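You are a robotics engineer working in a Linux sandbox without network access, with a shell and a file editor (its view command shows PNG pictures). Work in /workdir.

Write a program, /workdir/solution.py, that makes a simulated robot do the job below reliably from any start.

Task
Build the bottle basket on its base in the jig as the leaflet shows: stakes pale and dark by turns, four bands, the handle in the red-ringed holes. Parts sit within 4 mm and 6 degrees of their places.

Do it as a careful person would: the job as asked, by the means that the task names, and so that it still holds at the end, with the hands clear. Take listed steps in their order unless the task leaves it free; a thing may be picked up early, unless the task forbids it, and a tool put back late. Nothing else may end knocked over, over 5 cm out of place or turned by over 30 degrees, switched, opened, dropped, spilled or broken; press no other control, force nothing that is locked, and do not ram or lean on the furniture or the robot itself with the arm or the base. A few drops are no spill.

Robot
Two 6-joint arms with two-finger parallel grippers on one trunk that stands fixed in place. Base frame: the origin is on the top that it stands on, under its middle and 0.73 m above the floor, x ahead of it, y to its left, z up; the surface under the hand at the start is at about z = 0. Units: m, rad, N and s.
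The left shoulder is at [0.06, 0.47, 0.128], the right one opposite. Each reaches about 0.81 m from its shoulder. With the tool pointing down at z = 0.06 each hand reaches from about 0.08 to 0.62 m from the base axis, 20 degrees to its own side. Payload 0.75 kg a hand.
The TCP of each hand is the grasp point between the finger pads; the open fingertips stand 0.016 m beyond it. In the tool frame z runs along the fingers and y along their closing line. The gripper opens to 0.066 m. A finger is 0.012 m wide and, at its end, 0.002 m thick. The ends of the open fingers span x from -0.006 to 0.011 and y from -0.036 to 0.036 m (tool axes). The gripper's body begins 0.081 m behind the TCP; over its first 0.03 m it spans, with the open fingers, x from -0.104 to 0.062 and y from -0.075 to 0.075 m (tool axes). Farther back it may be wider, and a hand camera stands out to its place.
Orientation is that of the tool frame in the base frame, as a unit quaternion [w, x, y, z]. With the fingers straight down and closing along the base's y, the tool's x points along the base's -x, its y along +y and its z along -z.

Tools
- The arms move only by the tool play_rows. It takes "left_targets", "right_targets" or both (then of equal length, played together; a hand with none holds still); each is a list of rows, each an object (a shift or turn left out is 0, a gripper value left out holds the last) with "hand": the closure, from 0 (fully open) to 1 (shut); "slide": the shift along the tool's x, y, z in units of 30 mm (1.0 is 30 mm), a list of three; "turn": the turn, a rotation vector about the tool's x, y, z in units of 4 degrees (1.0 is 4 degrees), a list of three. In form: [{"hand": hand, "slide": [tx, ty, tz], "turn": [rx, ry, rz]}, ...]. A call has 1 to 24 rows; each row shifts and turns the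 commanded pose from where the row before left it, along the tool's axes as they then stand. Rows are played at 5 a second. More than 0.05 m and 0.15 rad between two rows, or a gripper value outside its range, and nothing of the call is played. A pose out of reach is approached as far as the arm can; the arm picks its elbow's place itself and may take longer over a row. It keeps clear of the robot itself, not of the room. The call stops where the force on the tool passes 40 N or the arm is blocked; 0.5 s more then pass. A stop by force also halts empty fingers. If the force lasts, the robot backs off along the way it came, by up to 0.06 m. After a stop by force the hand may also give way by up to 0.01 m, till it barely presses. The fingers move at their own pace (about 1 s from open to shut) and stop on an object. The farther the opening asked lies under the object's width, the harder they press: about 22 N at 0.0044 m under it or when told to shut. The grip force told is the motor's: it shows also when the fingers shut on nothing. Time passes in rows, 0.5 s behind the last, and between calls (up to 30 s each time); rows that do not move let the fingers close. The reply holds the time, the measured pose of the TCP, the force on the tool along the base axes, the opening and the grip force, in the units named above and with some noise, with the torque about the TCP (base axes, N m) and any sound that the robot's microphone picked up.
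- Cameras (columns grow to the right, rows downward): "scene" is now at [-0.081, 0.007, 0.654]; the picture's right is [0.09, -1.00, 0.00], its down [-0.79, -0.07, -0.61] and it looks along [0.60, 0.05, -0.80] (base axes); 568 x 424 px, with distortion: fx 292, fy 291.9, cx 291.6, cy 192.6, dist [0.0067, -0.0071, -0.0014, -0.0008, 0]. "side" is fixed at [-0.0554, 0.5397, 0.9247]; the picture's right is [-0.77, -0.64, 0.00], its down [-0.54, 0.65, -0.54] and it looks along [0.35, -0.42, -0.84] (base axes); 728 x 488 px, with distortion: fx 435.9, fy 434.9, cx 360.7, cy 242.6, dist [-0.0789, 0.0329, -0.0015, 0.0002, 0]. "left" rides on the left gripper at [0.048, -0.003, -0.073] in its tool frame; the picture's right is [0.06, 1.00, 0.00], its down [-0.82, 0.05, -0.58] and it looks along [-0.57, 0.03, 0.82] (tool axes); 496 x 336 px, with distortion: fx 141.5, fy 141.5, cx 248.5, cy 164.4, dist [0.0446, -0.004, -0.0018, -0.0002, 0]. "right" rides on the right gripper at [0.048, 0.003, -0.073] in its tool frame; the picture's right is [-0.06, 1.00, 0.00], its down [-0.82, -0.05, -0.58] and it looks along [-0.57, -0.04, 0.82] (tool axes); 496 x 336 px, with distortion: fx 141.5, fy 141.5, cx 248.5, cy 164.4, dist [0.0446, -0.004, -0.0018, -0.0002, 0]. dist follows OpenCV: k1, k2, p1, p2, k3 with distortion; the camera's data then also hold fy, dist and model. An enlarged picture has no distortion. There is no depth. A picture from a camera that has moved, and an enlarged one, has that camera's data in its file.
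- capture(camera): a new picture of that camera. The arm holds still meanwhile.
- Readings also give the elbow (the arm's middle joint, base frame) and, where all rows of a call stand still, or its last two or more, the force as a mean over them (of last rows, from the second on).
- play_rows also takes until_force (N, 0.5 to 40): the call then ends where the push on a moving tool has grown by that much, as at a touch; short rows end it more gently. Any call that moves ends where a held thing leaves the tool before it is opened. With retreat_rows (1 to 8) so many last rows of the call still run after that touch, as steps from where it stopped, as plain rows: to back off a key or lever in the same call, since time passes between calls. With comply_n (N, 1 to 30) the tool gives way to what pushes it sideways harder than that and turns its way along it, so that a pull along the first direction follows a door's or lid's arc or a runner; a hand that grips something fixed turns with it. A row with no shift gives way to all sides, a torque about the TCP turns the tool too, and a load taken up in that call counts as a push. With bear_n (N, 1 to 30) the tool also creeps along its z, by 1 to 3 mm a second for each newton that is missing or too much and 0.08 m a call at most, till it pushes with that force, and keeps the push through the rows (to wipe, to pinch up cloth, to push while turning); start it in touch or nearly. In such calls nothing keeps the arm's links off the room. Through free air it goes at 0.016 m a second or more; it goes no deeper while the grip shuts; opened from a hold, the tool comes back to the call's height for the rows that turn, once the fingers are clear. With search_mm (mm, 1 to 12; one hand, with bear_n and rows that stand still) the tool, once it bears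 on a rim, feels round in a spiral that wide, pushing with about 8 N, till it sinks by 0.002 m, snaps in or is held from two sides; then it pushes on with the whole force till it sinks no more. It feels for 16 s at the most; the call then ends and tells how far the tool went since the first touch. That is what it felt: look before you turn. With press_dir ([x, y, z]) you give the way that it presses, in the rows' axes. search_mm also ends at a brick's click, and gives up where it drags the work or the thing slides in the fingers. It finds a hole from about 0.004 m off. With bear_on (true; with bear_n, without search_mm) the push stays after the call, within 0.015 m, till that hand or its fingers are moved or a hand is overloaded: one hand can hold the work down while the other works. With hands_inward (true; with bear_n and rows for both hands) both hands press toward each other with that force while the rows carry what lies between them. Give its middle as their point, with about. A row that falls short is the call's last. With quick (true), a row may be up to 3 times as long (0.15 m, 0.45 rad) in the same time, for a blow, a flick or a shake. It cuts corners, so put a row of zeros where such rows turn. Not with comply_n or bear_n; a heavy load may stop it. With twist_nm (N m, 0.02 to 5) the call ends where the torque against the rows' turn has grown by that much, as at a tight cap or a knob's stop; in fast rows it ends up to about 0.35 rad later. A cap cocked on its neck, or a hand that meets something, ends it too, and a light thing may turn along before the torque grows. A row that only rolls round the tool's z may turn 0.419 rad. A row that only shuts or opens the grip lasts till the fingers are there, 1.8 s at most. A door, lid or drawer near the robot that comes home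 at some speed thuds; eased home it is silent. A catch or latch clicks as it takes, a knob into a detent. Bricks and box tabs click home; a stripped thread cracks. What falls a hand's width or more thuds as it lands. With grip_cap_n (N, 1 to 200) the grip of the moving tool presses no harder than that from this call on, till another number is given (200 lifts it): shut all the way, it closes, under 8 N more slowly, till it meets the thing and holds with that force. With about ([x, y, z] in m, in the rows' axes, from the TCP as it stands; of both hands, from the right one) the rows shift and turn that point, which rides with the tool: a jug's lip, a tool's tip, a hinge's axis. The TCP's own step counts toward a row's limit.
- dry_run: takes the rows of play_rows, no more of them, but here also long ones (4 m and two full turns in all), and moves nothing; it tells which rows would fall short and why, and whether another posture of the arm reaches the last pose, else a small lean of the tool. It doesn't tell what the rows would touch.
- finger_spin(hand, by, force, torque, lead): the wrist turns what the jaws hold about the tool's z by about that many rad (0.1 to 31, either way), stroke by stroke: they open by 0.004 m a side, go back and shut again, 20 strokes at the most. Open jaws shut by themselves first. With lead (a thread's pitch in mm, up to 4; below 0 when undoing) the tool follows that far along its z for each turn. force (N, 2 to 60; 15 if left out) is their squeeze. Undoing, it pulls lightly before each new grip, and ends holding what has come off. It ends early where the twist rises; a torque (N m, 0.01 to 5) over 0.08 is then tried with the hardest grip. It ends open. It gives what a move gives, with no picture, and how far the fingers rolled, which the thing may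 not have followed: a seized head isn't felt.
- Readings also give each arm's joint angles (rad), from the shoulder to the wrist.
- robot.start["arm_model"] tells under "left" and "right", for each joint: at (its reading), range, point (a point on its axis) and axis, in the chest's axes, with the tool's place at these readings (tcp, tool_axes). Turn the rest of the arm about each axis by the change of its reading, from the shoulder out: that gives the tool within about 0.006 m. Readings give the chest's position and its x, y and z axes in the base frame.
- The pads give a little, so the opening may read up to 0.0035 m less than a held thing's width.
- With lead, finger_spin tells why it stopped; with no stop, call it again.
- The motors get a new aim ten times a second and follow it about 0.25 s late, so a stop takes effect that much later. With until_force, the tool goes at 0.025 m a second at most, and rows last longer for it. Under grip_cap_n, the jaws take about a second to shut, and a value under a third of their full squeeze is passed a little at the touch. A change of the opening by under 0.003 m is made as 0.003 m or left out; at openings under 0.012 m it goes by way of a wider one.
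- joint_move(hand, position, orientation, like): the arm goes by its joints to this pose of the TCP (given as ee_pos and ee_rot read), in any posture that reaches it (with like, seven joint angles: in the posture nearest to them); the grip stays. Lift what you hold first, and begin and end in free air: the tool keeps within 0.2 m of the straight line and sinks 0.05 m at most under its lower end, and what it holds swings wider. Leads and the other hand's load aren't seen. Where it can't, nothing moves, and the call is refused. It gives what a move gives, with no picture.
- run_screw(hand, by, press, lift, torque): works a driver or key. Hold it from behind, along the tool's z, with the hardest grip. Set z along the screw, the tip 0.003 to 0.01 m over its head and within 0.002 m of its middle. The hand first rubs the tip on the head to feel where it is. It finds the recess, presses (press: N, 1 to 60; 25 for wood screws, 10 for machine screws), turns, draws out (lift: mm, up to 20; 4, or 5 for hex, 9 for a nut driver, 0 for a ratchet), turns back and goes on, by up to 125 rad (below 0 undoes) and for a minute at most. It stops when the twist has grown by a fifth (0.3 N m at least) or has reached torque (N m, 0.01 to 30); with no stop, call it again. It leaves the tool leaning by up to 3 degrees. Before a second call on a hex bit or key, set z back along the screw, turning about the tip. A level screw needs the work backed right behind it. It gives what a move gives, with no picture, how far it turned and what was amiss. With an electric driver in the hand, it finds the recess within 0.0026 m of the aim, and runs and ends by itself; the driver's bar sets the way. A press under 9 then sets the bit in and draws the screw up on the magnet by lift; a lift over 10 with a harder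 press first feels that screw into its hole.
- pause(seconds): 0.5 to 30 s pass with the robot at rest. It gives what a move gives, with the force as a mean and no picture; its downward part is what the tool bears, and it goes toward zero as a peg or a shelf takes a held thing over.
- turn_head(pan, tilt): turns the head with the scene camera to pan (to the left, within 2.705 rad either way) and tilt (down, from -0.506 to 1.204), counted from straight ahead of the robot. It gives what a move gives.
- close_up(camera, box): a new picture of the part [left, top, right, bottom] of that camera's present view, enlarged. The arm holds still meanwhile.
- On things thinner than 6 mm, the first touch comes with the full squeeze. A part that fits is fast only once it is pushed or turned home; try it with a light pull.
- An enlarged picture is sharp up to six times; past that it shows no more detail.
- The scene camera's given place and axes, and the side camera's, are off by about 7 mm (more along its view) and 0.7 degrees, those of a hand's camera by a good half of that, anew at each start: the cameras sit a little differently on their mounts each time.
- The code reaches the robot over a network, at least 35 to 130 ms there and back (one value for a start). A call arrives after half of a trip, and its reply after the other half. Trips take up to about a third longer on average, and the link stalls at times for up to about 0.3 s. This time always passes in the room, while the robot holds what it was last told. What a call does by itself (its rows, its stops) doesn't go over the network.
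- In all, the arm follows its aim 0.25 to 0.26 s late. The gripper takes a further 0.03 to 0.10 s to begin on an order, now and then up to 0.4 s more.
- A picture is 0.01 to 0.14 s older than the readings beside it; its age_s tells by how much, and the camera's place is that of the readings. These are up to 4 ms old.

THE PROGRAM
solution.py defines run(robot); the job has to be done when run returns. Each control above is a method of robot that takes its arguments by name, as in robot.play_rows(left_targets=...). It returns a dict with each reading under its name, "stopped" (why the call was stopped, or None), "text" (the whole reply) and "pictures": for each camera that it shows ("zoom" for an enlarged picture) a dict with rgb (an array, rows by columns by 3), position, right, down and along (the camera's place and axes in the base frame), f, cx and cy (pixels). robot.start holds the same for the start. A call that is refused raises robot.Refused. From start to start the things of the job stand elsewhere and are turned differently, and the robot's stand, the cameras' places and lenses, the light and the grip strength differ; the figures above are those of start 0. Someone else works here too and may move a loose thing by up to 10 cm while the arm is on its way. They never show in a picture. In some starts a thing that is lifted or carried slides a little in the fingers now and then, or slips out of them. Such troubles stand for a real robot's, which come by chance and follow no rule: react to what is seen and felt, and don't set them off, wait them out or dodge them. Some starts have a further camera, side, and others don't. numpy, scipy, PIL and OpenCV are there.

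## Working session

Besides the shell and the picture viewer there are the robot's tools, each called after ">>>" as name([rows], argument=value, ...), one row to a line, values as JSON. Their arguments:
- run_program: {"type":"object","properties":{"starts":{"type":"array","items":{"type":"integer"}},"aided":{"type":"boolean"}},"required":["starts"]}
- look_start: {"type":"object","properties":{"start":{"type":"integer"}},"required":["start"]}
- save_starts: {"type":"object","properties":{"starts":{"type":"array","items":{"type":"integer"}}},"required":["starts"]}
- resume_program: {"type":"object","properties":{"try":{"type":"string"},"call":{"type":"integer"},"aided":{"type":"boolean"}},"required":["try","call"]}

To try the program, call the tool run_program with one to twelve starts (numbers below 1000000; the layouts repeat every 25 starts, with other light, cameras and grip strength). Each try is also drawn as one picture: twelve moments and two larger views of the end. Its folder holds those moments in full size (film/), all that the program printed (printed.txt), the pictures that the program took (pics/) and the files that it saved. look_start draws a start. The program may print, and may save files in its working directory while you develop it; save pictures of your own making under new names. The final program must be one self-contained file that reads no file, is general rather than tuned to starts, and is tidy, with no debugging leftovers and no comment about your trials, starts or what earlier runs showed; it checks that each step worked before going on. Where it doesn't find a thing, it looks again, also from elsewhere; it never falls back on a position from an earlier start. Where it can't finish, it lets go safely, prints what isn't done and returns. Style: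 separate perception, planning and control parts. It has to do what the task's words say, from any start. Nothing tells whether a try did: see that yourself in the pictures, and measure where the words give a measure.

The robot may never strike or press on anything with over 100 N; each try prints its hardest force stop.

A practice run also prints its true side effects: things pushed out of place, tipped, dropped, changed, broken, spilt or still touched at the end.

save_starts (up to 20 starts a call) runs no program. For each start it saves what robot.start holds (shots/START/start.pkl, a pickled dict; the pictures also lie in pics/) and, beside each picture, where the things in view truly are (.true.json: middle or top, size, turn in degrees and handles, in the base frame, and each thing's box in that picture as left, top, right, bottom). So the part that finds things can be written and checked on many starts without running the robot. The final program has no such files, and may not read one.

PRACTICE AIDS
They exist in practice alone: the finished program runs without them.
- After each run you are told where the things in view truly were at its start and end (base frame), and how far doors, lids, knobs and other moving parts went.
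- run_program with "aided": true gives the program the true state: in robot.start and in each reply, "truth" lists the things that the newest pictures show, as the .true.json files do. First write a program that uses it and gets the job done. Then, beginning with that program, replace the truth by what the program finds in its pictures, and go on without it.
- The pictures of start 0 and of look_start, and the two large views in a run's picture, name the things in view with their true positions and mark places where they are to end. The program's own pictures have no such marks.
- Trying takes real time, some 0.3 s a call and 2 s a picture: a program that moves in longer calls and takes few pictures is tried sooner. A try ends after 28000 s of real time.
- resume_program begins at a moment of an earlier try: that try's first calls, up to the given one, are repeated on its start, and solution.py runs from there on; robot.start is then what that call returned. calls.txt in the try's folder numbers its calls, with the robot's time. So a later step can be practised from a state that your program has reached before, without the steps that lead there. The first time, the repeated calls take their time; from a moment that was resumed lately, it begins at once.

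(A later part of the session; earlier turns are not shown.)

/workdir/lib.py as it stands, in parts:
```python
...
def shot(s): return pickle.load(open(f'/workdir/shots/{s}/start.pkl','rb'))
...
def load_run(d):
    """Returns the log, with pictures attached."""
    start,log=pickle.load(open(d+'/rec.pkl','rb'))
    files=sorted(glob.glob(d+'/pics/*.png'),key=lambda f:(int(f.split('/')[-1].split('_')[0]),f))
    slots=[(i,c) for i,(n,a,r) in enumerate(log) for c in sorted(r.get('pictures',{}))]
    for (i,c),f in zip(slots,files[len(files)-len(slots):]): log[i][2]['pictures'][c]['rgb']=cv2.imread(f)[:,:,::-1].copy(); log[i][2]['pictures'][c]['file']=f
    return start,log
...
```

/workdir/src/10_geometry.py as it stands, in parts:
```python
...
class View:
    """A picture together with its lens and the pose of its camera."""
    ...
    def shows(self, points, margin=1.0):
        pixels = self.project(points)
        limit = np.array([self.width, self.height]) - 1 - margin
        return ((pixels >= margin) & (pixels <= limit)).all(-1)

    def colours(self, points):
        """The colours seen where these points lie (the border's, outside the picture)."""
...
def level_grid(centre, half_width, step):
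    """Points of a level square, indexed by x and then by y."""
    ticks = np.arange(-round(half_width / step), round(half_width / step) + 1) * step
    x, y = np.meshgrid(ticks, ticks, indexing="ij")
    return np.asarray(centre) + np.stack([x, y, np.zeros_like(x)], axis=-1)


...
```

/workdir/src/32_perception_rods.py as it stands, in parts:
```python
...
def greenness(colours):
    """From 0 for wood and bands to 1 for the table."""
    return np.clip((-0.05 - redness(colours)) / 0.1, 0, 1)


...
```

```bash
cd /workdir && sed -n 330,600p src/60_job.py
```

```text
        held = self.slip_over(arm, plan, held)
        arm.move(plan.place @ inverse(held), 0.006)
        note("let go", mm((arm.pose @ held)[:3, 3] - self.scene.base.centre), end=" ")  # dev
        arm.grip(0.009)
        arm.rise(STAKE_TOP + 0.01 - plan.place[2, 3], 0.012)
        self.centre_top_band()
        self.scene.layers += 1
        checkpoint()  # dev

    def find(self, colour):
        """The frame of a band of this colour on the table. Notes where the others lie."""
        scene = self.scene
        self.shop.clear_view()
        for view in self.shop.head_views():
            scene.loose_bands = []
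            for middle, score in band_candidates(view, scene.base.centre - (0.1, 0, 0)):
                if score < 0.6 or np.linalg.norm(middle - scene.base.centre) < JIG_RADIUS:
                    continue
                near = self.shop.head.look(circle(middle, 0.095))
                frame, score = fit_band([near], pose(middle), TOP, (0.004, 0.004, 0.0005, 0.003, 0.003, 0.001))
                if score > self.SEEN:
                    scene.loose_bands.append((band_colour(near, frame), level(frame[:3, 3])))
            note([(c, mm(m[:2])) for c, m in scene.loose_bands], end=" ")  # dev
            for k in np.argsort([middle[1] for _, middle in scene.loose_bands]):
                if scene.loose_bands[k][0] == colour:
                    return pose(scene.loose_bands.pop(k)[1])
        raise Trouble(f"no {colour} band was found")

    def choose(self, lying):
        for arm in self.shop.arms_near(lying[:3, 3]):
            plan = plan_band(arm.reach, self.scene, lying)
            if plan is not None:
                return arm, plan
        raise Trouble("a band is out of reach")

    def take(self, arm, plan):
        """Lifts a band by its wall. Returns its frame in the tool frame."""
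        frame = plan.pick
        lookout = shifted(frame @ plan.hold, 0.09 * UP)
        self.shop.travel(arm, lookout)
        arm.grip(0.03)
        view = arm.look(apply(frame, circle(TOP, 0.09)))
        seen, score = fit_band([view], frame, TOP, (0.008, 0.008, 0.002, 0.01, 0.01, 0.001),
                               apply(arm.pose, arm.shape))
        note(arm.side, "lying", mm(seen[:3, 3] - frame[:3, 3]), score, end=" ")  # dev
        if score < self.SEEN:
            raise Trouble("a band is no longer where it lay")
        frame = shifted(frame, level(seen[:3, 3] - frame[:3, 3]))
        arm.line_up(frame @ plan.hold, TOP, 0.03, 0.002)
        arm.lower(TOP, (frame @ plan.hold)[2, 3], step=0.007)
        arm.grip(0.0)
        note("op", arm.opening * 1e3, end=" ")  # dev
        if not arm.holds(BAND_WALL):
            arm.grip(0.03)
            raise Trouble("a band was not gripped")
        held = inverse(arm.pose) @ frame
        held[1, 3] = inverse(plan.hold)[1, 3]
        arm.load = apply(held, self.OUTLINE)
        arm.rise(0.03, 0.01)
        arm.rise(STAKE_TOP - 0.005, 0.03)
        return self.measure_held(arm, plan, held)

    def measure_held(self, arm, plan, held):
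        """The band's frame in the tool frame, as the hand's camera shows it."""
        if not arm.holds(BAND_WALL):
            raise Trouble("a band has slipped from the fingers")
        view = arm.look(apply(arm.pose @ held, circle(BAND_HEIGHT / 2 * UP, 0.085)))
        frame = arm.pose @ held
        seen, score = fit_band([view], frame, plan.pinch, (0.002, 0.001, 0.002, 0.05, 0.04, 0.06),
                               apply(arm.pose, gripper_surface(BAND_WALL)))
        note("held", mm(seen[:3, 3] - frame[:3, 3]), np.degrees(turn_vector(inverse(frame) @ seen)), score, end=" ")  # dev
        if score < self.SEEN:
            raise Trouble("a band is not seen in the fingers")
        held = inverse(arm.pose) @ seen
        arm.load = apply(held, self.OUTLINE)
        return held

    def slip_over(self, arm, plan, held):
        """Brings the band's lower rim down past the tops of all stakes."""
        entry = pose(at_height(plan.place[:3, 3], STAKE_TOP), plan.place[:3, :3])
        self.shop.travel(arm, shifted(entry @ inverse(held), 0.028 * UP))
        offset = np.zeros(3)
        for _ in range(5):
            held = self.measure_held(arm, plan, held)
            arm.line_up(shifted(entry, offset) @ inverse(held), held[:3, 3], 0.010, 0.0008)
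            arm.lower(held[:3, 3], STAKE_TOP - 0.014, step=0.003)
            before, held = held, self.measure_held(arm, plan, held)
            frame = arm.pose @ held
            if apply(frame, band_wall(24, 0.0))[:, 2].max() < STAKE_TOP - 0.005:
                return held
            note("CAUGHT\n    ", end="")  # dev
            offset = 0.5 * offset - 0.002 * unit(level(frame[:3, 2] - (arm.pose @ before)[:3, 2]))
            arm.rise(0.035, 0.01)
        raise Trouble("a band does not pass the stakes")

    def centre_top_band(self):
        """Checks that the newest band lies on the stack and pushes it to the middle."""
        seat = at_height(self.scene.base.centre, BASE_TOP + self.scene.layers * BAND_HEIGHT)
        for left in reversed(range(4)):
            seen, score = fit_band([self.shop.look_at_basket()], pose(seat), TOP,
                                   (0.004, 0.004, 0.0003, 0.003, 0.003, 0.001))
            offset = level(seen[:3, 3] - seat)
            note("\n    seated", mm(offset), score, truth_near(self.shop.link, "band", seat), end=" ")  # dev
            if score < self.SEEN or np.linalg.norm(offset) > 0.011:
                raise Trouble("a band has not come down on the stack")
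            if np.linalg.norm(offset) < 0.002 or self.scene.layers == 0 or not left:
                return
            self.shop.nudge(seat + BAND_OUTSIDE * unit(offset) + (BAND_HEIGHT - 0.005) * UP, -unit(offset))


class HandleWork:
    """Stands the handle in the red-ringed holes."""

    OUTLINE = np.vstack([shaft(0, LEG_LENGTH)[::3], shaft(0, LEG_LENGTH, HANDLE_SPAN)[::3], arch(0, 180, 15)])

    def __init__(self, shop):
        self.shop, self.scene = shop, shop.scene

    def set(self):
        note("\n%d" % ncall(), "handle", end=" ")  # dev
        arm, standing, hold, seat = self.choose()
        held = self.take(arm, standing, hold)
        held = self.insert(arm, held, seat)
        arm.grip(0.02)
        arm.move(arm.pose @ pose((0, 0, -0.045)), 0.01)
        self.scene.handle = seat
        self.check(arm, seat, hold)

    def choose(self):
        for arm in self.shop.arms_near(self.scene.block.mean(0)):
            standing = standing_handle(*sorted(self.scene.block, key=lambda f: np.linalg.norm(f - arm.reach.shoulder)))
            for standing in (standing, standing @ pose((HANDLE_SPAN, 0, 0), turn(np.pi * UP))):
                plan = plan_handle(arm.reach, self.scene, standing)
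                if plan is not None:
                    return (arm, standing, *plan)
        raise Trouble("the handle is out of reach")

    def take(self, arm, frame, hold):
        """Draws the handle out of its block. Returns its frame in the tool frame."""
        arm.grip(FULL_OPENING)
        self.shop.travel(arm, shifted(frame @ hold @ pose((0, 0, -0.07)), 0.03 * UP))
        view = arm.look(apply(frame, 1.15 * self.OUTLINE))
        features = [Rod(shaft(0, 0.09), (0.015, 0.015)), Rod(shaft(0, 0.09, HANDLE_SPAN), (0.012, 0.012)),
                    Rod(arch(10, 70), (0.008, 0.008)), Rod(arch(70, 130), (0.005, 0.005))]
        seen = measure_part(frame, (0.008, 0.008, 0.001, 0.02, 0.005, 0.06), [(view, features, 1)])
        note("standing", mm(seen.frame[:3, 3] - frame[:3, 3]), seen.scores, seen.misfit, end=" ")  # dev
        if not seen.shows(slice(3)):
            raise Trouble("the handle is not seen in its block")
        frame = pose(seen.frame[:3, 3], turn(bearing(seen.frame[:3, 0]) * UP))
        arm.grip(0.03)
        arm.line_up(frame @ hold, TOP, 0.02, 0.0012)
        arm.lower(TOP, (frame @ hold)[2, 3], step=0.007)
        arm.grip(0.0)
        note("op", arm.opening * 1e3, end=" ")  # dev
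        if not arm.holds(2 * STAKE_RADIUS):
            arm.grip(0.03)
            raise Trouble("the handle was not gripped")
        self.scene.handle = None
        held = inverse(arm.pose) @ frame
        arm.load = apply(held, self.OUTLINE)
        arm.rise(0.04, 0.008)
        arm.rise(0.1)
        return self.measure_held(arm, held, 0.0)

    def measure_held(self, arm, held, hidden):
        """The handle's frame in the tool frame, from both cameras; so much of its legs is hidden."""
        if not arm.holds(2 * STAKE_RADIUS):
            raise Trouble("the handle has slipped from the fingers")
        far = self.shop.head.look(apply(arm.pose @ held, 1.15 * self.OUTLINE))
        near = arm.look(apply(arm.pose @ held, [(-0.02, 0, 0), (0.136, 0, -0.06), *(1.1 * HANDLE_TIPS)]))
        length = LEG_LENGTH - max(hidden, 0.012)
        by_head = [Rod(arch(110, 175), (0.008, 0.008)), Rod(arch(60, 110), (0.005, 0.005))]
        by_hand = [Rod(shaft(0.022, max(length, 0.05)), (0.003, 0.005))]
        if hidden == 0:
            by_head.append(Rod(shaft(0, 0.1, HANDLE_SPAN), (0.004, 0.005)))
            by_hand += [Rod(shaft(0.08, length, HANDLE_SPAN), (0.005, 0.005)),
                        *[End(tip, -UP, 0.005) for tip in HANDLE_TIPS]]
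        frame = arm.pose @ held
        seen = measure_part(frame, (0.0015, 0.0015, 0.002, 0.03, 0.04, 0.03), [(far, by_head, 5), (near, by_hand, 1)])
        note("held", mm(apply(inverse(frame) @ seen.frame, [TOP, *HANDLE_TIPS]) - [TOP, *HANDLE_TIPS]), seen.scores, seen.misfit, end=" ")  # dev
        held = inverse(arm.pose) @ seen.frame
        arm.load = apply(held, self.OUTLINE)
        return held

    def insert(self, arm, held, seat):
        """Lets the legs down inside the bands and into their holes."""
        def tool_for(z, offset=np.zeros(3)):
            return shifted(seat, (z - HOLE_FLOOR) * UP + offset) @ inverse(held)

        def tips():
            return apply(arm.pose @ held, HANDLE_TIPS)

        rim = BASE_TOP + len(BAND_ORDER) * BAND_HEIGHT
        self.shop.travel(arm, tool_for(STAKE_TOP + 0.012))
        held = self.measure_held(arm, held, 0.0)
        middle = apply(held, HANDLE_TIPS.mean(0))
        for ledge in rim - BAND_HEIGHT * np.arange(len(BAND_ORDER)):
            arm.line_up(tool_for(ledge), middle, 0.008, 0.001)
            arm.lower(middle, ledge - 0.007, step=0.003)
            note("\n    ledge", ncall(), mm(tips() - self.scene.base.centre), end=" ")  # dev
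            self.measure_held(arm, held, rim - ledge + 0.02)  # dev
        for offset in search_offsets(0.001):
            arm.line_up(tool_for(BASE_TOP, offset), middle, 0.007, 0.0008)
            arm.lower(middle, BASE_TOP - 0.011, firm_until=BASE_TOP - 0.003)
            note("\n    down", ncall(), mm(tips() - self.scene.base.centre), end=" ")  # dev
            before, held = held, self.measure_held(arm, held, rim - BASE_TOP + 0.02)
            if tips()[:, 2].max() < BASE_TOP - 0.005:
                arm.line_up(tool_for(HOLE_FLOOR + 0.002), held[:3, 3], 0.003, 0.0008)
                return held
            note("MISS", end=" ")  # dev
            middle = apply(held, HANDLE_TIPS.mean(0))
            arm.rise(BASE_TOP + 0.007 - tips()[:, 2].min(), 0.005)
        raise Trouble("the handle does not go into its holes")

    def check(self, arm, seat, hold):
        arm.grip(FULL_OPENING)
        arm.move(shifted(seat @ hold @ pose((0, 0, -0.07)), 0.03 * UP))
        near = arm.look(apply(seat, 1.2 * arch(0, 180)))
        self.shop.clear_view()
        far = self.shop.head.look(apply(seat, 1.15 * self.OUTLINE))
        features = [Rod(arch(0, 60), (0.012, 0.015)), Rod(arch(60, 120), (0.012, 0.012)), Rod(arch(120, 180), (0.006, 0.006))]
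        seen = measure_part(seat @ pose(), (0.002, 0.008, 0.008, 0.06, 0.01, 0.01), [(far, features, 3), (near, features, 3)])
        note("\ncheck", mm(apply(inverse(seat) @ seen.frame, [TOP, (0.058, 0, 0.058), *HANDLE_TIPS]) - [TOP, (0.058, 0, 0.058), *HANDLE_TIPS]), seen.scores, seen.misfit)  # dev


class Job:
    """The leaflet's steps, in their order."""

    def __init__(self, robot):
        self.shop = shop = Workshop(robot)
        stakes = StakeWork(shop)
        bands, handle = BandWork(shop, stakes), HandleWork(shop)
        self.steps = [("finding the parts", shop.survey)]
        self.steps += [(f"checking the {arm.side} arm", partial(shop.calibrate, arm)) for arm in shop.arms]
        self.steps += [(f"{shade} stakes", partial(stakes.set_all, shade)) for shade in STAKE_HOLES]
        self.steps += [(f"{colour} band", partial(persist, bands.set_next, 3)) for colour in BAND_ORDER]
        self.steps += [("handle", handle.set)]

    def build(self):
        while self.steps:
            self.steps[0][1]()
            self.steps.pop(0)
            checkpoint()  # dev


def run(robot):
    job = Job(robot)
    restore(job)  # dev
    try:
        job.build()
        print("The basket is built.")
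    except (Trouble, robot.Refused) as trouble:
        print(f"Stopped because {trouble}. Not done: {', '.join(name for name, _ in job.steps)}.")
```

```bash
cd /workdir && ls runs | tail -8 && cat runs/017_start0/notes.txt | cut -c1-420 && nproc && free -g
```

```text
012_start0
013_start0
013_start1
014_start1
015_start1
016_start1
017_start0
017_start16
Base(centre=array([0.356, 0.061, 0.026]), angle=1.5707963267948966)
dark [63.0 -185.0 -26.0] 1.30
pale [71.0 203.0 -26.0] 0.78
handle [42.0 -349.0 -26.0] 1.29
(15 0.0) (16 0.0) (16 0.0) (16 0.6) (16 0.3) (16 0.1) (13 0.4) (14 0.3) 
 left [-14.6 -1.8 1.7 64.3 -13.0 -72.8 2.6 -1.2 1.8 -0.5 -3.3 0.5 1.6 3.3 1.7 4.8 0.4 -2.1 0.4 3.7]
(16 0.0) (16 0.0) (16 0.0) (16 0.7) (16 0.6) (16 0.4) (16 0.4) (16 0.4) (16 0.3) (13 0.7) (13 0.2) 
 right [-0.5 2.5 -2.7 0.4 14.7 -4.1 -3.8 -1.8 0.3 -0.3 -1.8 -0.7 -1.4 -1.4 2.4 1.5 1.0 -3.2 -1.7 -0.1]
rack dark [1.0 -3.0 0.0] 0.88

51 dark 14 racked [1.3 2.5 0.1] [0.69 0.66] 0.72 op 5.80 (9 0.1) held [-0.1 -1.3 0.2 1.8 -1.6 0.2] [0.72 0.63 0.60] 1.36 lu 66 70 76 [-0.5 -1.1 -10.0] held [0.0 0.2 -0.3 -0.1 -0.1 -0.3] [0.72 0.65] 0.23 
79 dark 12 racked [3.1 0.3 0.2] [0.73 0.70] 0.83 op 5.70 (8 0.1) held [-0.2 -1.3 0.7 0.4 -0.4 0.7] [0.69 0.55 0.60] 1.48 lu 99 107 112 [-0.4 -0.6 -11.5] held [0.0 0.2 -0.1 0.0 0.2 -0.1] [0.72 0.58] 0.19 
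115 dark 2 racked [2.7 1.6 0.2] [0.73 0.67] 0.82 op 5.80 (7 0.3) held [0.0 -1.0 0.8 1.1 -0.9 0.8] [0.67 0.64 0.66] 1.06 lu 133 136 141 [-0.5 -2.4 -9.4] held [-0.0 0.0 -0.2 -0.0 0.0 -0.2] [0.70 0.66] 0.05 
144 dark 10 racked [3.1 0.6 0.2] [0.72 0.66] 0.82 op 5.80 (6 0.4) held [-0.4 -1.5 -1.0 0.7 -0.3 -1.0] [0.70 0.49 0.63] 1.66 lu 163 173 177 [0.8 0.6 0.1] held [0.2 0.3 0.8 0.1 0.1 0.8] [0.68 0.64] 0.44 MISS
    (6 0.2) held [-0.2 -0.2 0.1 -1.7 0.3 0.1] [0.73 0.68 0.61] 0.37 lu 182 186 192 [-0.7 -1.4 -10.1] held [0.0 0.2 0.1 0.1 0.2 0.1] [0.62 0.65] 0.19 
195 dark 4 racked [3.1 1.6 0.2] [0.74 0.66] 0.93 op 5.80 (6 0.2) held [-0.0 -0.9 0.2 1.0 -1.3 0.2] [0.70 0.58 0.60] 0.93 lu 216 219 223 [-1.8 -3.6 -11.2] held [-0.0 -0.0 -0.2 0.0 0.1 -0.2] [0.58 0.63] 0.09 
226 dark 6 racked [2.8 1.5 0.2] [0.71 0.69] 0.83 op 5.80 (6 0.1) held [-0.1 -1.0 0.2 0.6 -0.6 0.2] [0.72 0.66 0.59] 1.11 lu 246 249 254 [-2.5 -3.5 -11.4] held [-0.0 -0.1 -0.1 -0.0 -0.1 -0.1] [0.67 0.69] 0.10 
tops 2[-3.9 -1.8] 12[-1.5 3.6]
rack pale [25.0 -8.0 0.0] 0.60
rack pale [-4.0 -4.0 0.0] 0.65

264 pale 9 racked [-0.4 -0.3 -0.0] [0.44 0.63] 0.29 op 5.70 (5 0.4) held [-0.1 -0.5 -0.6 -0.6 0.4 -0.6] [0.54 0.64 0.59] 0.65 lu 277 282 287 [-2.2 2.2 -9.6] held [0.0 -0.3 -0.0 -0.0 1.0 -0.0] [0.56 0.63] 0.60 
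290 pale 11 racked [-0.0 0.3 0.0] [0.46 0.61] 0.27 op 5.60 (3 0.4) held [-0.1 -0.3 -0.8 -0.8 -0.5 -0.8] [0.40 0.63 0.48] 0.43 lu 309 313 318 [-1.0 3.8 -12.3] held [-0.0 0.1 -0.0 0.2 -1.2 -0.0] [0.44 0.63] 0.53 
321 pale 7 racked [-0.1 0.1 -0.0] [0.44 0.64] 0.26 op 5.70 (3 1.0) held [-0.1 -0.7 -2.0 2.2 -0.1 -2.0] [0.56 0.65 0.57] 0.99 lu 336 340 345 [-0.4 3.1 -12.0] held [-0.1 0.9 -0.2 0.5 -2.3 -0.1] [0.31 0.49] 1.58 
348 pale 13 racked [-0.1 -0.7 -0.0] [0.51 0.57] 0.39 op 5.60 (2 0.4) held [0.0 -0.6 -0.3 0.3 0.0 -0.3] [0.62 0.63 0.60] 0.69 lu 364 368 372 [1.7 -0.8 -0.2] held [-0.2 -0.4 -1.3 -0.2 -0.3 -1.3] [0.30 0.60] 0.54 MISS
    (2 0.2) held [0.1 0.6 1.3 -0.3 -0.3 1.3] [0.66 0.63 0.56] 0.80 lu 377 380 384 [-0.8 2.1 -9.3] held [-0.6 2.3 -1.4 -0.7 2.5 -1.4] [0.35 0.39] 2.42 
387 pale 5 racked [0.1 -0.5 0.0] [0.49 0.58] 0.29 op 5.70 (2 0.5) held [-0.1 -0.6 -0.4 -1.5 0.5 -0.4] [0.59 0.60 0.54] 0.86 lu 407 410 414 [-0.2 2.1 -11.0] held [-0.3 1.0 -1.9 -0.4 2.6 -1.9] [0.33 0.36] 1.30 
417 pale 15 racked [-0.8 -2.8 -0.1] [0.48 0.60] 1.65 op 5.70 (1 0.5) held [0.0 -0.7 -0.9 1.6 0.3 -0.9] [0.58 0.57 0.56] 0.91 lu 431 435 439 [-0.4 3.7 -10.0] held [-0.0 0.1 -0.0 0.1 -0.8 -0.0] [0.72 0.42] 0.41 
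442 pale 3 racked [1.7 -1.1 0.1] [0.51 0.64] 0.68 op 5.70 (1 0.1) held [-0.0 -0.9 -0.6 0.4 -0.8 -0.6] [0.49 0.53 0.58] 0.91 lu 456 460 464 [2.8 -2.4 -0.7] held [0.1 0.3 0.5 0.0 0.5 0.5] [0.54 0.68] 0.38 MISS
    (1 0.3) held [-0.4 -0.0 0.1 -6.0 -0.5 0.2] [0.52 0.66 0.40] 0.94 lu 469 471 475 [-1.5 3.4 -12.4] held [0.0 0.1 0.3 0.1 -1.1 0.3] [0.61 0.63] 0.47 
478 pale 1 racked [-0.1 -0.5 -0.0] [0.50 0.66] 0.22 op 5.70 (1 0.3) held [-0.1 -0.0 -1.6 2.0 -0.4 -1.6] [0.53 0.50 0.64] 0.55 lu 491 493 497 [-1.8 3.9 -12.3] held [0.1 -0.5 0.5 0.0 0.4 0.5] [0.71 0.59] 0.65 
tops 12[-2.1 4.5] 9[-5.1 2.7]

503 black 
tops 12[-2.1 4.5] 9[-5.1 2.7]
[('red', '[273.6 263.9]'), ('striped', '[197.2 -307.3]'), ('black', '[164.6 -103.7]'), ('striped', '[272.0 474.0]')] right lying [0.3 -0.4 1.5] 0.71 op 1.60 held [1.3 2.0 -0.4] [-0.13 -0.42 -1.45] 0.78 held [-0.6 -0.1 -0.0] [-0.05 0.74 0.24] 0.76 held [0.3 0.0 -0.1] [0.16 0.20 -0.27] 0.71 let go [0.1 -0.6 69.5] 
    seated [-0.3 -1.8 0.0] 0.57 ([0.354, 0.059, 0.038], 0) 
534 striped 
tops 12[-0.9 4.5] 9[-5.1 2.7]
[('red', '[273.3 263.6]'), ('striped', '[197.1 -307.4]'), ('striped', '[272.0 474.0]')] right lying [0.2 0.0 0.9] 0.64 op 3.10 held [-0.1 -0.0 0.1] [0.12 0.67 -0.23] 0.75 held [0.5 -0.2 -0.1] [-0.19 -0.14 -0.18] 0.70 held [0.6 0.1 -0.7] [0.66 0.09 -0.60] 0.69 let go [1.5 -1.2 70.3] 
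    seated [-0.2 -2.3 0.0] 0.59 ([0.354, 0.059, 0.038], 0) nudge left [0.5 0.3 3.4] 
    seated [0.1 0.4 0.0] 0.57 ([0.354, 0.059, 0.038], 0) 
575 striped 
tops 12[0.3 4.5] 9[-4.8 2.7] 15[-1.5 -4.2]
[('red', '[273.5 263.8]'), ('striped', '[272.0 474.0]')] left lying [1.9 1.1 2.0] 0.58 op 1.60 held [-1.0 0.8 -0.0] [-0.48 0.24 -0.59] 0.61 held [-0.6 -0.4 -0.8] [-0.49 0.01 -0.36] 0.60 held [0.3 1.2 0.8] [-0.29 0.89 0.39] 0.59 let go [1.4 0.2 67.3] 
    seated [2.1 2.4 0.0] 0.58 ([0.357, 0.063, 0.086], 0) nudge left [1.5 -0.6 2.8] 
    seated [-1.5 -2.3 0.0] 0.60 ([0.353, 0.058, 0.086], 0) nudge left [-0.1 0.2 4.6] 
    seated [0.4 0.7 0.0] 0.57 ([0.355, 0.061, 0.086], 0) 
630 red 
tops 6[3.0 2.7] 12[0.3 4.8] 5[3.3 2.7] 7[1.5 3.6] 9[-4.8 2.7] 15[-1.5 -4.2]
[('red', '[273.5 264.0]')] left lying [0.3 -0.3 1.6] 0.68 op 2.10 held [1.3 -1.9 1.7] [-0.92 0.63 1.71] 0.64 held [0.0 -0.0 -0.3] [-0.31 -0.19 -0.03] 0.64 held [1.6 1.7 -10.4] [5.86 0.74 1.38] 0.52 let go [-0.9 1.3 74.1] 
    seated [-3.2 4.4 0.0] 0.66 ([0.355, 0.061, 0.086], 0) nudge left [1.3 -1.2 1.9] 
    seated [-0.3 0.7 0.0] 0.63 ([0.356, 0.06, 0.086], 0) 
666 handle standing [6.0 -1.3 0.5] [0.68 0.71 0.68 0.58] 2.59 op 6.00 held [-0.6 -0.7 -0.4 0.2 0.5 -0.4 0.2 -0.2 0.3] [0.56 0.67 0.64 0.72 0.77 0.69 0.76] 0.96 held [-0.1 -0.2 0.7 -0.4 0.8 0.7 -0.4 0.8 0.4] [0.58 0.63 0.68 0.73 0.76 0.50 0.64] 1.28 
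    ledge 692 [-0.8 -62.1 90.7 -1.2 53.9 89.0] held [0.0 0.3 0.1 -0.1 0.3 0.1 -0.1 -0.1 -0.0] [0.58 0.63 0.68] 0.36 
    ledge 705 [-1.5 -55.9 65.6 -2.2 60.1 64.7] held [-0.2 0.4 0.1 -0.3 0.4 0.1 -0.3 0.5 0.0] [0.59 0.59 0.73] 0.44 
    ledge 715 [-0.8 -55.8 40.9 -0.6 60.2 40.5] held [-0.0 0.0 0.4 -0.6 -0.8 0.4 -0.6 -0.6 -0.1] [0.57 0.56 0.65] 0.47 
    ledge 722 [-1.0 -59.0 18.5 -1.2 57.0 17.4] held [0.3 -0.1 0.8 1.2 -0.0 0.8 1.2 0.2 1.6] [0.55 0.58 0.77] 0.71 
    down 730 [-3.2 -60.6 -9.1 -3.0 55.4 -10.7] held [1.3 2.9 5.0 -4.2 -12.2 5.9 -4.6 -20.5 2.2] [0.53 0.65 0.42] 7.54 MISS 
    down 738 [3.1 -53.5 4.5 2.4 62.4 6.1] held [-1.6 -1.1 -2.3 5.8 6.8 -1.8 5.6 7.6 4.6] [0.50 0.59 0.69] 3.39 MISS 
    down 750 [1.9 -55.6 2.9 2.4 60.4 4.0] held [-0.4 -0.2 -0.7 2.5 2.9 -0.7 2.5 2.8 1.8] [0.53 0.62 0.66] 1.22 MISS 
    down 761 [-2.8 -59.2 -11.4 -3.2 56.8 -13.8] held [1.2 1.2 3.5 -2.9 -10.2 4.0 -3.0 -15.4 1.0] [0.52 0.61 0.36] 4.76 
check [0.0 -0.8 0.4 -0.0 -2.6 0.4 0.1 1.1 0.4 0.1 -0.7 0.5] [0.60 0.58 0.52 0.73 0.52 0.66] 2.58
2
               total        used        free      shared  buff/cache   available
Mem:               3           0           3           0           0           3
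Swap:              0           0           0
```

View /workdir/start0/pics/000_scene.png

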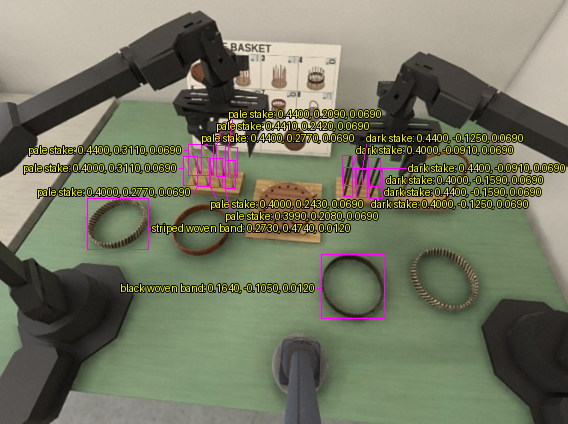

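```bash
cd /workdir && cat > t14.py <<'E'
from lib import *
def table_sides(view):
    grid = level_grid((0.35, 0, 0), 0.9, 0.01)
    table = (greenness(view.colours(grid)) > 0.5) & view.shows(grid)
    g = grid[ndimage.binary_opening(table, iterations=2)]
    return g[:,1].min(), g[:,1].max(), g[:,0].min(), g[:,0].max()
for s in range(20):
    st=shot(s); print(s, np.round(table_sides(View(st['pictures']['scene'])),2))
for d in ['017_start0','017_start16','013_start1']:
    start,log=load_run('runs/'+d)
    for n,a,r in log:
        if n=='capture' and a['camera']=='scene':
            print(d,np.round(table_sides(View(r['pictures']['scene'])),2)); break
E
python3 t14.py; cat t13.py; cat runs/017_start16/notes.txt; cat replay.py
```

```text
0 [-0.57  0.71 -0.08  0.78]
1 [-0.66  0.58 -0.09  0.76]
2 [-0.67  0.58 -0.09  0.76]
3 [-0.57  0.72 -0.09  0.82]
4 [-0.57  0.69 -0.09  0.79]
5 [-0.56  0.71 -0.08  0.77]
6 [-0.62  0.65 -0.08  0.8 ]
7 [-0.57  0.7  -0.08  0.8 ]
8 [-0.57  0.69 -0.1   0.77]
9 [-0.55  0.71 -0.09  0.78]
10 [-0.56  0.67 -0.07  0.76]
11 [-0.56  0.7  -0.08  0.78]
12 [-0.56  0.7  -0.08  0.77]
13 [-0.59  0.7  -0.09  0.8 ]
14 [-0.55  0.7  -0.1   0.75]
15 [-0.55  0.68 -0.08  0.77]
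16 [-0.65  0.6  -0.14  0.74]
17 [-0.55  0.68 -0.08  0.77]
18 [-0.62  0.63 -0.09  0.76]
19 [-0.61  0.63 -0.08  0.76]
017_start0 [-0.57  0.71 -0.08  0.78]
017_start16 [-0.65  0.6  -0.14  0.73]
013_start1 [-0.66  0.58 -0.09  0.76]
from lib import *
st=shot(0)
class L: readings=st
arms=[Arm(L,s) for s in ('left','right')]
for cx,cy in ((0.355,0.06),(0.355,-0.04),(0.305,-0.04),(0.355,0.01)):
    sc=Scene([a.reach.shoulder for a in arms]); sc.base=Base(np.array([cx,cy,0.026]),np.pi/2); sc.stakes=set(range(16))-{0,8}
    sc.block=np.array([(cx+0.045,cy-0.409,0),(cx+0.045,cy-0.293,0)]); sc.handle=standing_handle(*sc.block)
    print('base',cx,cy)
    for arm,ps in ((arms[1],[(0.15,-0.31),(0.09,-0.27),(0.24,-0.47),(0.16,-0.02)]),(arms[0],[(0.34,0.56),(0.12,0.10),(0.22,0.37)])):
        for p in ps:
            t=time.time(); sc.layers=1; pl=plan_band(arm.reach,sc,pose((*p,0)))
            print('  ',arm.side,p,None if pl is None else ('lean %d side %d swivel %d z %.3f'%(round(np.degrees(np.arcsin(pl.hold[0,2]))),-np.sign(pl.pinch[1]),np.degrees(wrapped(bearing(pl.pick[:3,0])-arm.reach.facing(pl.pick[:3,3]))),pl.place[2,3])),round(time.time()-t,1))
    t=time.time(); pl=plan_handle(arms[1].reach,sc,sc.handle); print('  handle',None if pl is None else (np.degrees(np.arccos(-pl[0][2,2])),np.degrees(bearing(pl[0][:3,2]))),round(time.time()-t,1))
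    for z,r in ((0.069,0.0665),(0.093,0.0665),(0.124,0.06)):
        print('  nudge',z,''.join(next((a.side[0] for a in arms if plan_nudge(a.reach,at_height(sc.base.centre+r*heading(t),z),-heading(t),sc.stake_pillars()) is not None),'-') for t in np.arange(16)*np.pi/8))
Base(centre=array([ 0.309, -0.035,  0.026]), angle=1.5707963267948966)
dark [65.0 -186.0 -26.0] 1.12
pale [72.0 201.0 -26.0] 0.73
handle [42.0 -347.0 -26.0] 1.29
(16 0.0) (16 0.0) (16 0.0) (16 2.5) (16 0.6) (16 0.8) (16 0.8) (16 1.6) (13 1.1) (13 0.5) 
 left [5.0 8.7 -3.9 -21.1 -10.7 -0.0 -3.9 -1.8 0.1 0.9 -0.3 2.0 3.3 2.8 0.4 5.7 1.7 1.9 0.3 -1.2]
(16 0.0) (16 0.0) (16 0.0) (16 0.9) (13 1.1) (13 0.3) 
 right [-2.7 1.6 5.1 10.0 0.1 15.7 -3.4 -1.8 1.2 2.0 -6.5 -0.4 1.7 1.5 4.5 3.6 0.8 -2.5 -4.7 -0.7]
rack dark [-1.0 -3.0 0.0] 0.99

45 dark 14 TROUBLE a place is beyond the right arm's reach

45 dark 14 TROUBLE a place is beyond the right arm's reach

45 dark 14 TROUBLE a place is beyond the right arm's reach
import pickle,glob,cv2,sys,numpy as np
class Refused(Exception): pass
class Done(BaseException): pass
class Replay:
    replaying=True; Refused=Refused
    def __init__(s,d,upto=None):
        s.start,s.all=pickle.load(open(d+'/rec.pkl','rb')); s.log=[]; s.upto=upto or len(s.all)
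        s.files=[f for f in sorted(glob.glob(d+'/pics/*.png'),key=lambda f:(int(f.split('/')[-1].split('_')[0]),f)) if not f.split('/')[-1].startswith('000')]
        s.index={}; k=0
        for i,(n,a,r) in enumerate(s.all):
            for c in sorted(r.get('pictures',{})): s.index[i,c]=s.files[k] if k<len(s.files) else None; k+=1
    def reply(s,i):
        n,a,r=s.all[i]; r=dict(r); r['pictures']={c:dict(p,rgb=cv2.imread(s.index[i,c])[:,:,::-1].copy()) for c,p in r.get('pictures',{}).items()}; return r
    def __getattr__(s,name):
        def call(**k):
            i=len(s.log)
            if i>=s.upto: raise Done()
            if s.all[i][0]!=name: print('DIVERGED at',i,name,s.all[i][0]); raise Done()
            s.log.append(s.all[i])
            if 'refused' in s.all[i][2]: raise Refused(s.all[i][2]['refused'])
            return s.reply(i)
        return call
def load_program(path):
    g={'__name__':'sol'}; import types; m=types.ModuleType('sol'); sys.modules['sol']=m; exec(compile(open(path).read(),path,'exec'),m.__dict__); return m
def replay(d,path=None,hook=None,upto=None):
    m=load_program(path or d+'/solution.py'); r=Replay(d,upto)
    if hook: hook(m,r)
    try: m.run(r)
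    except Done: pass
    return m,r
if __name__=='__main__': replay(sys.argv[1],sys.argv[2] if len(sys.argv)>2 else None)
```

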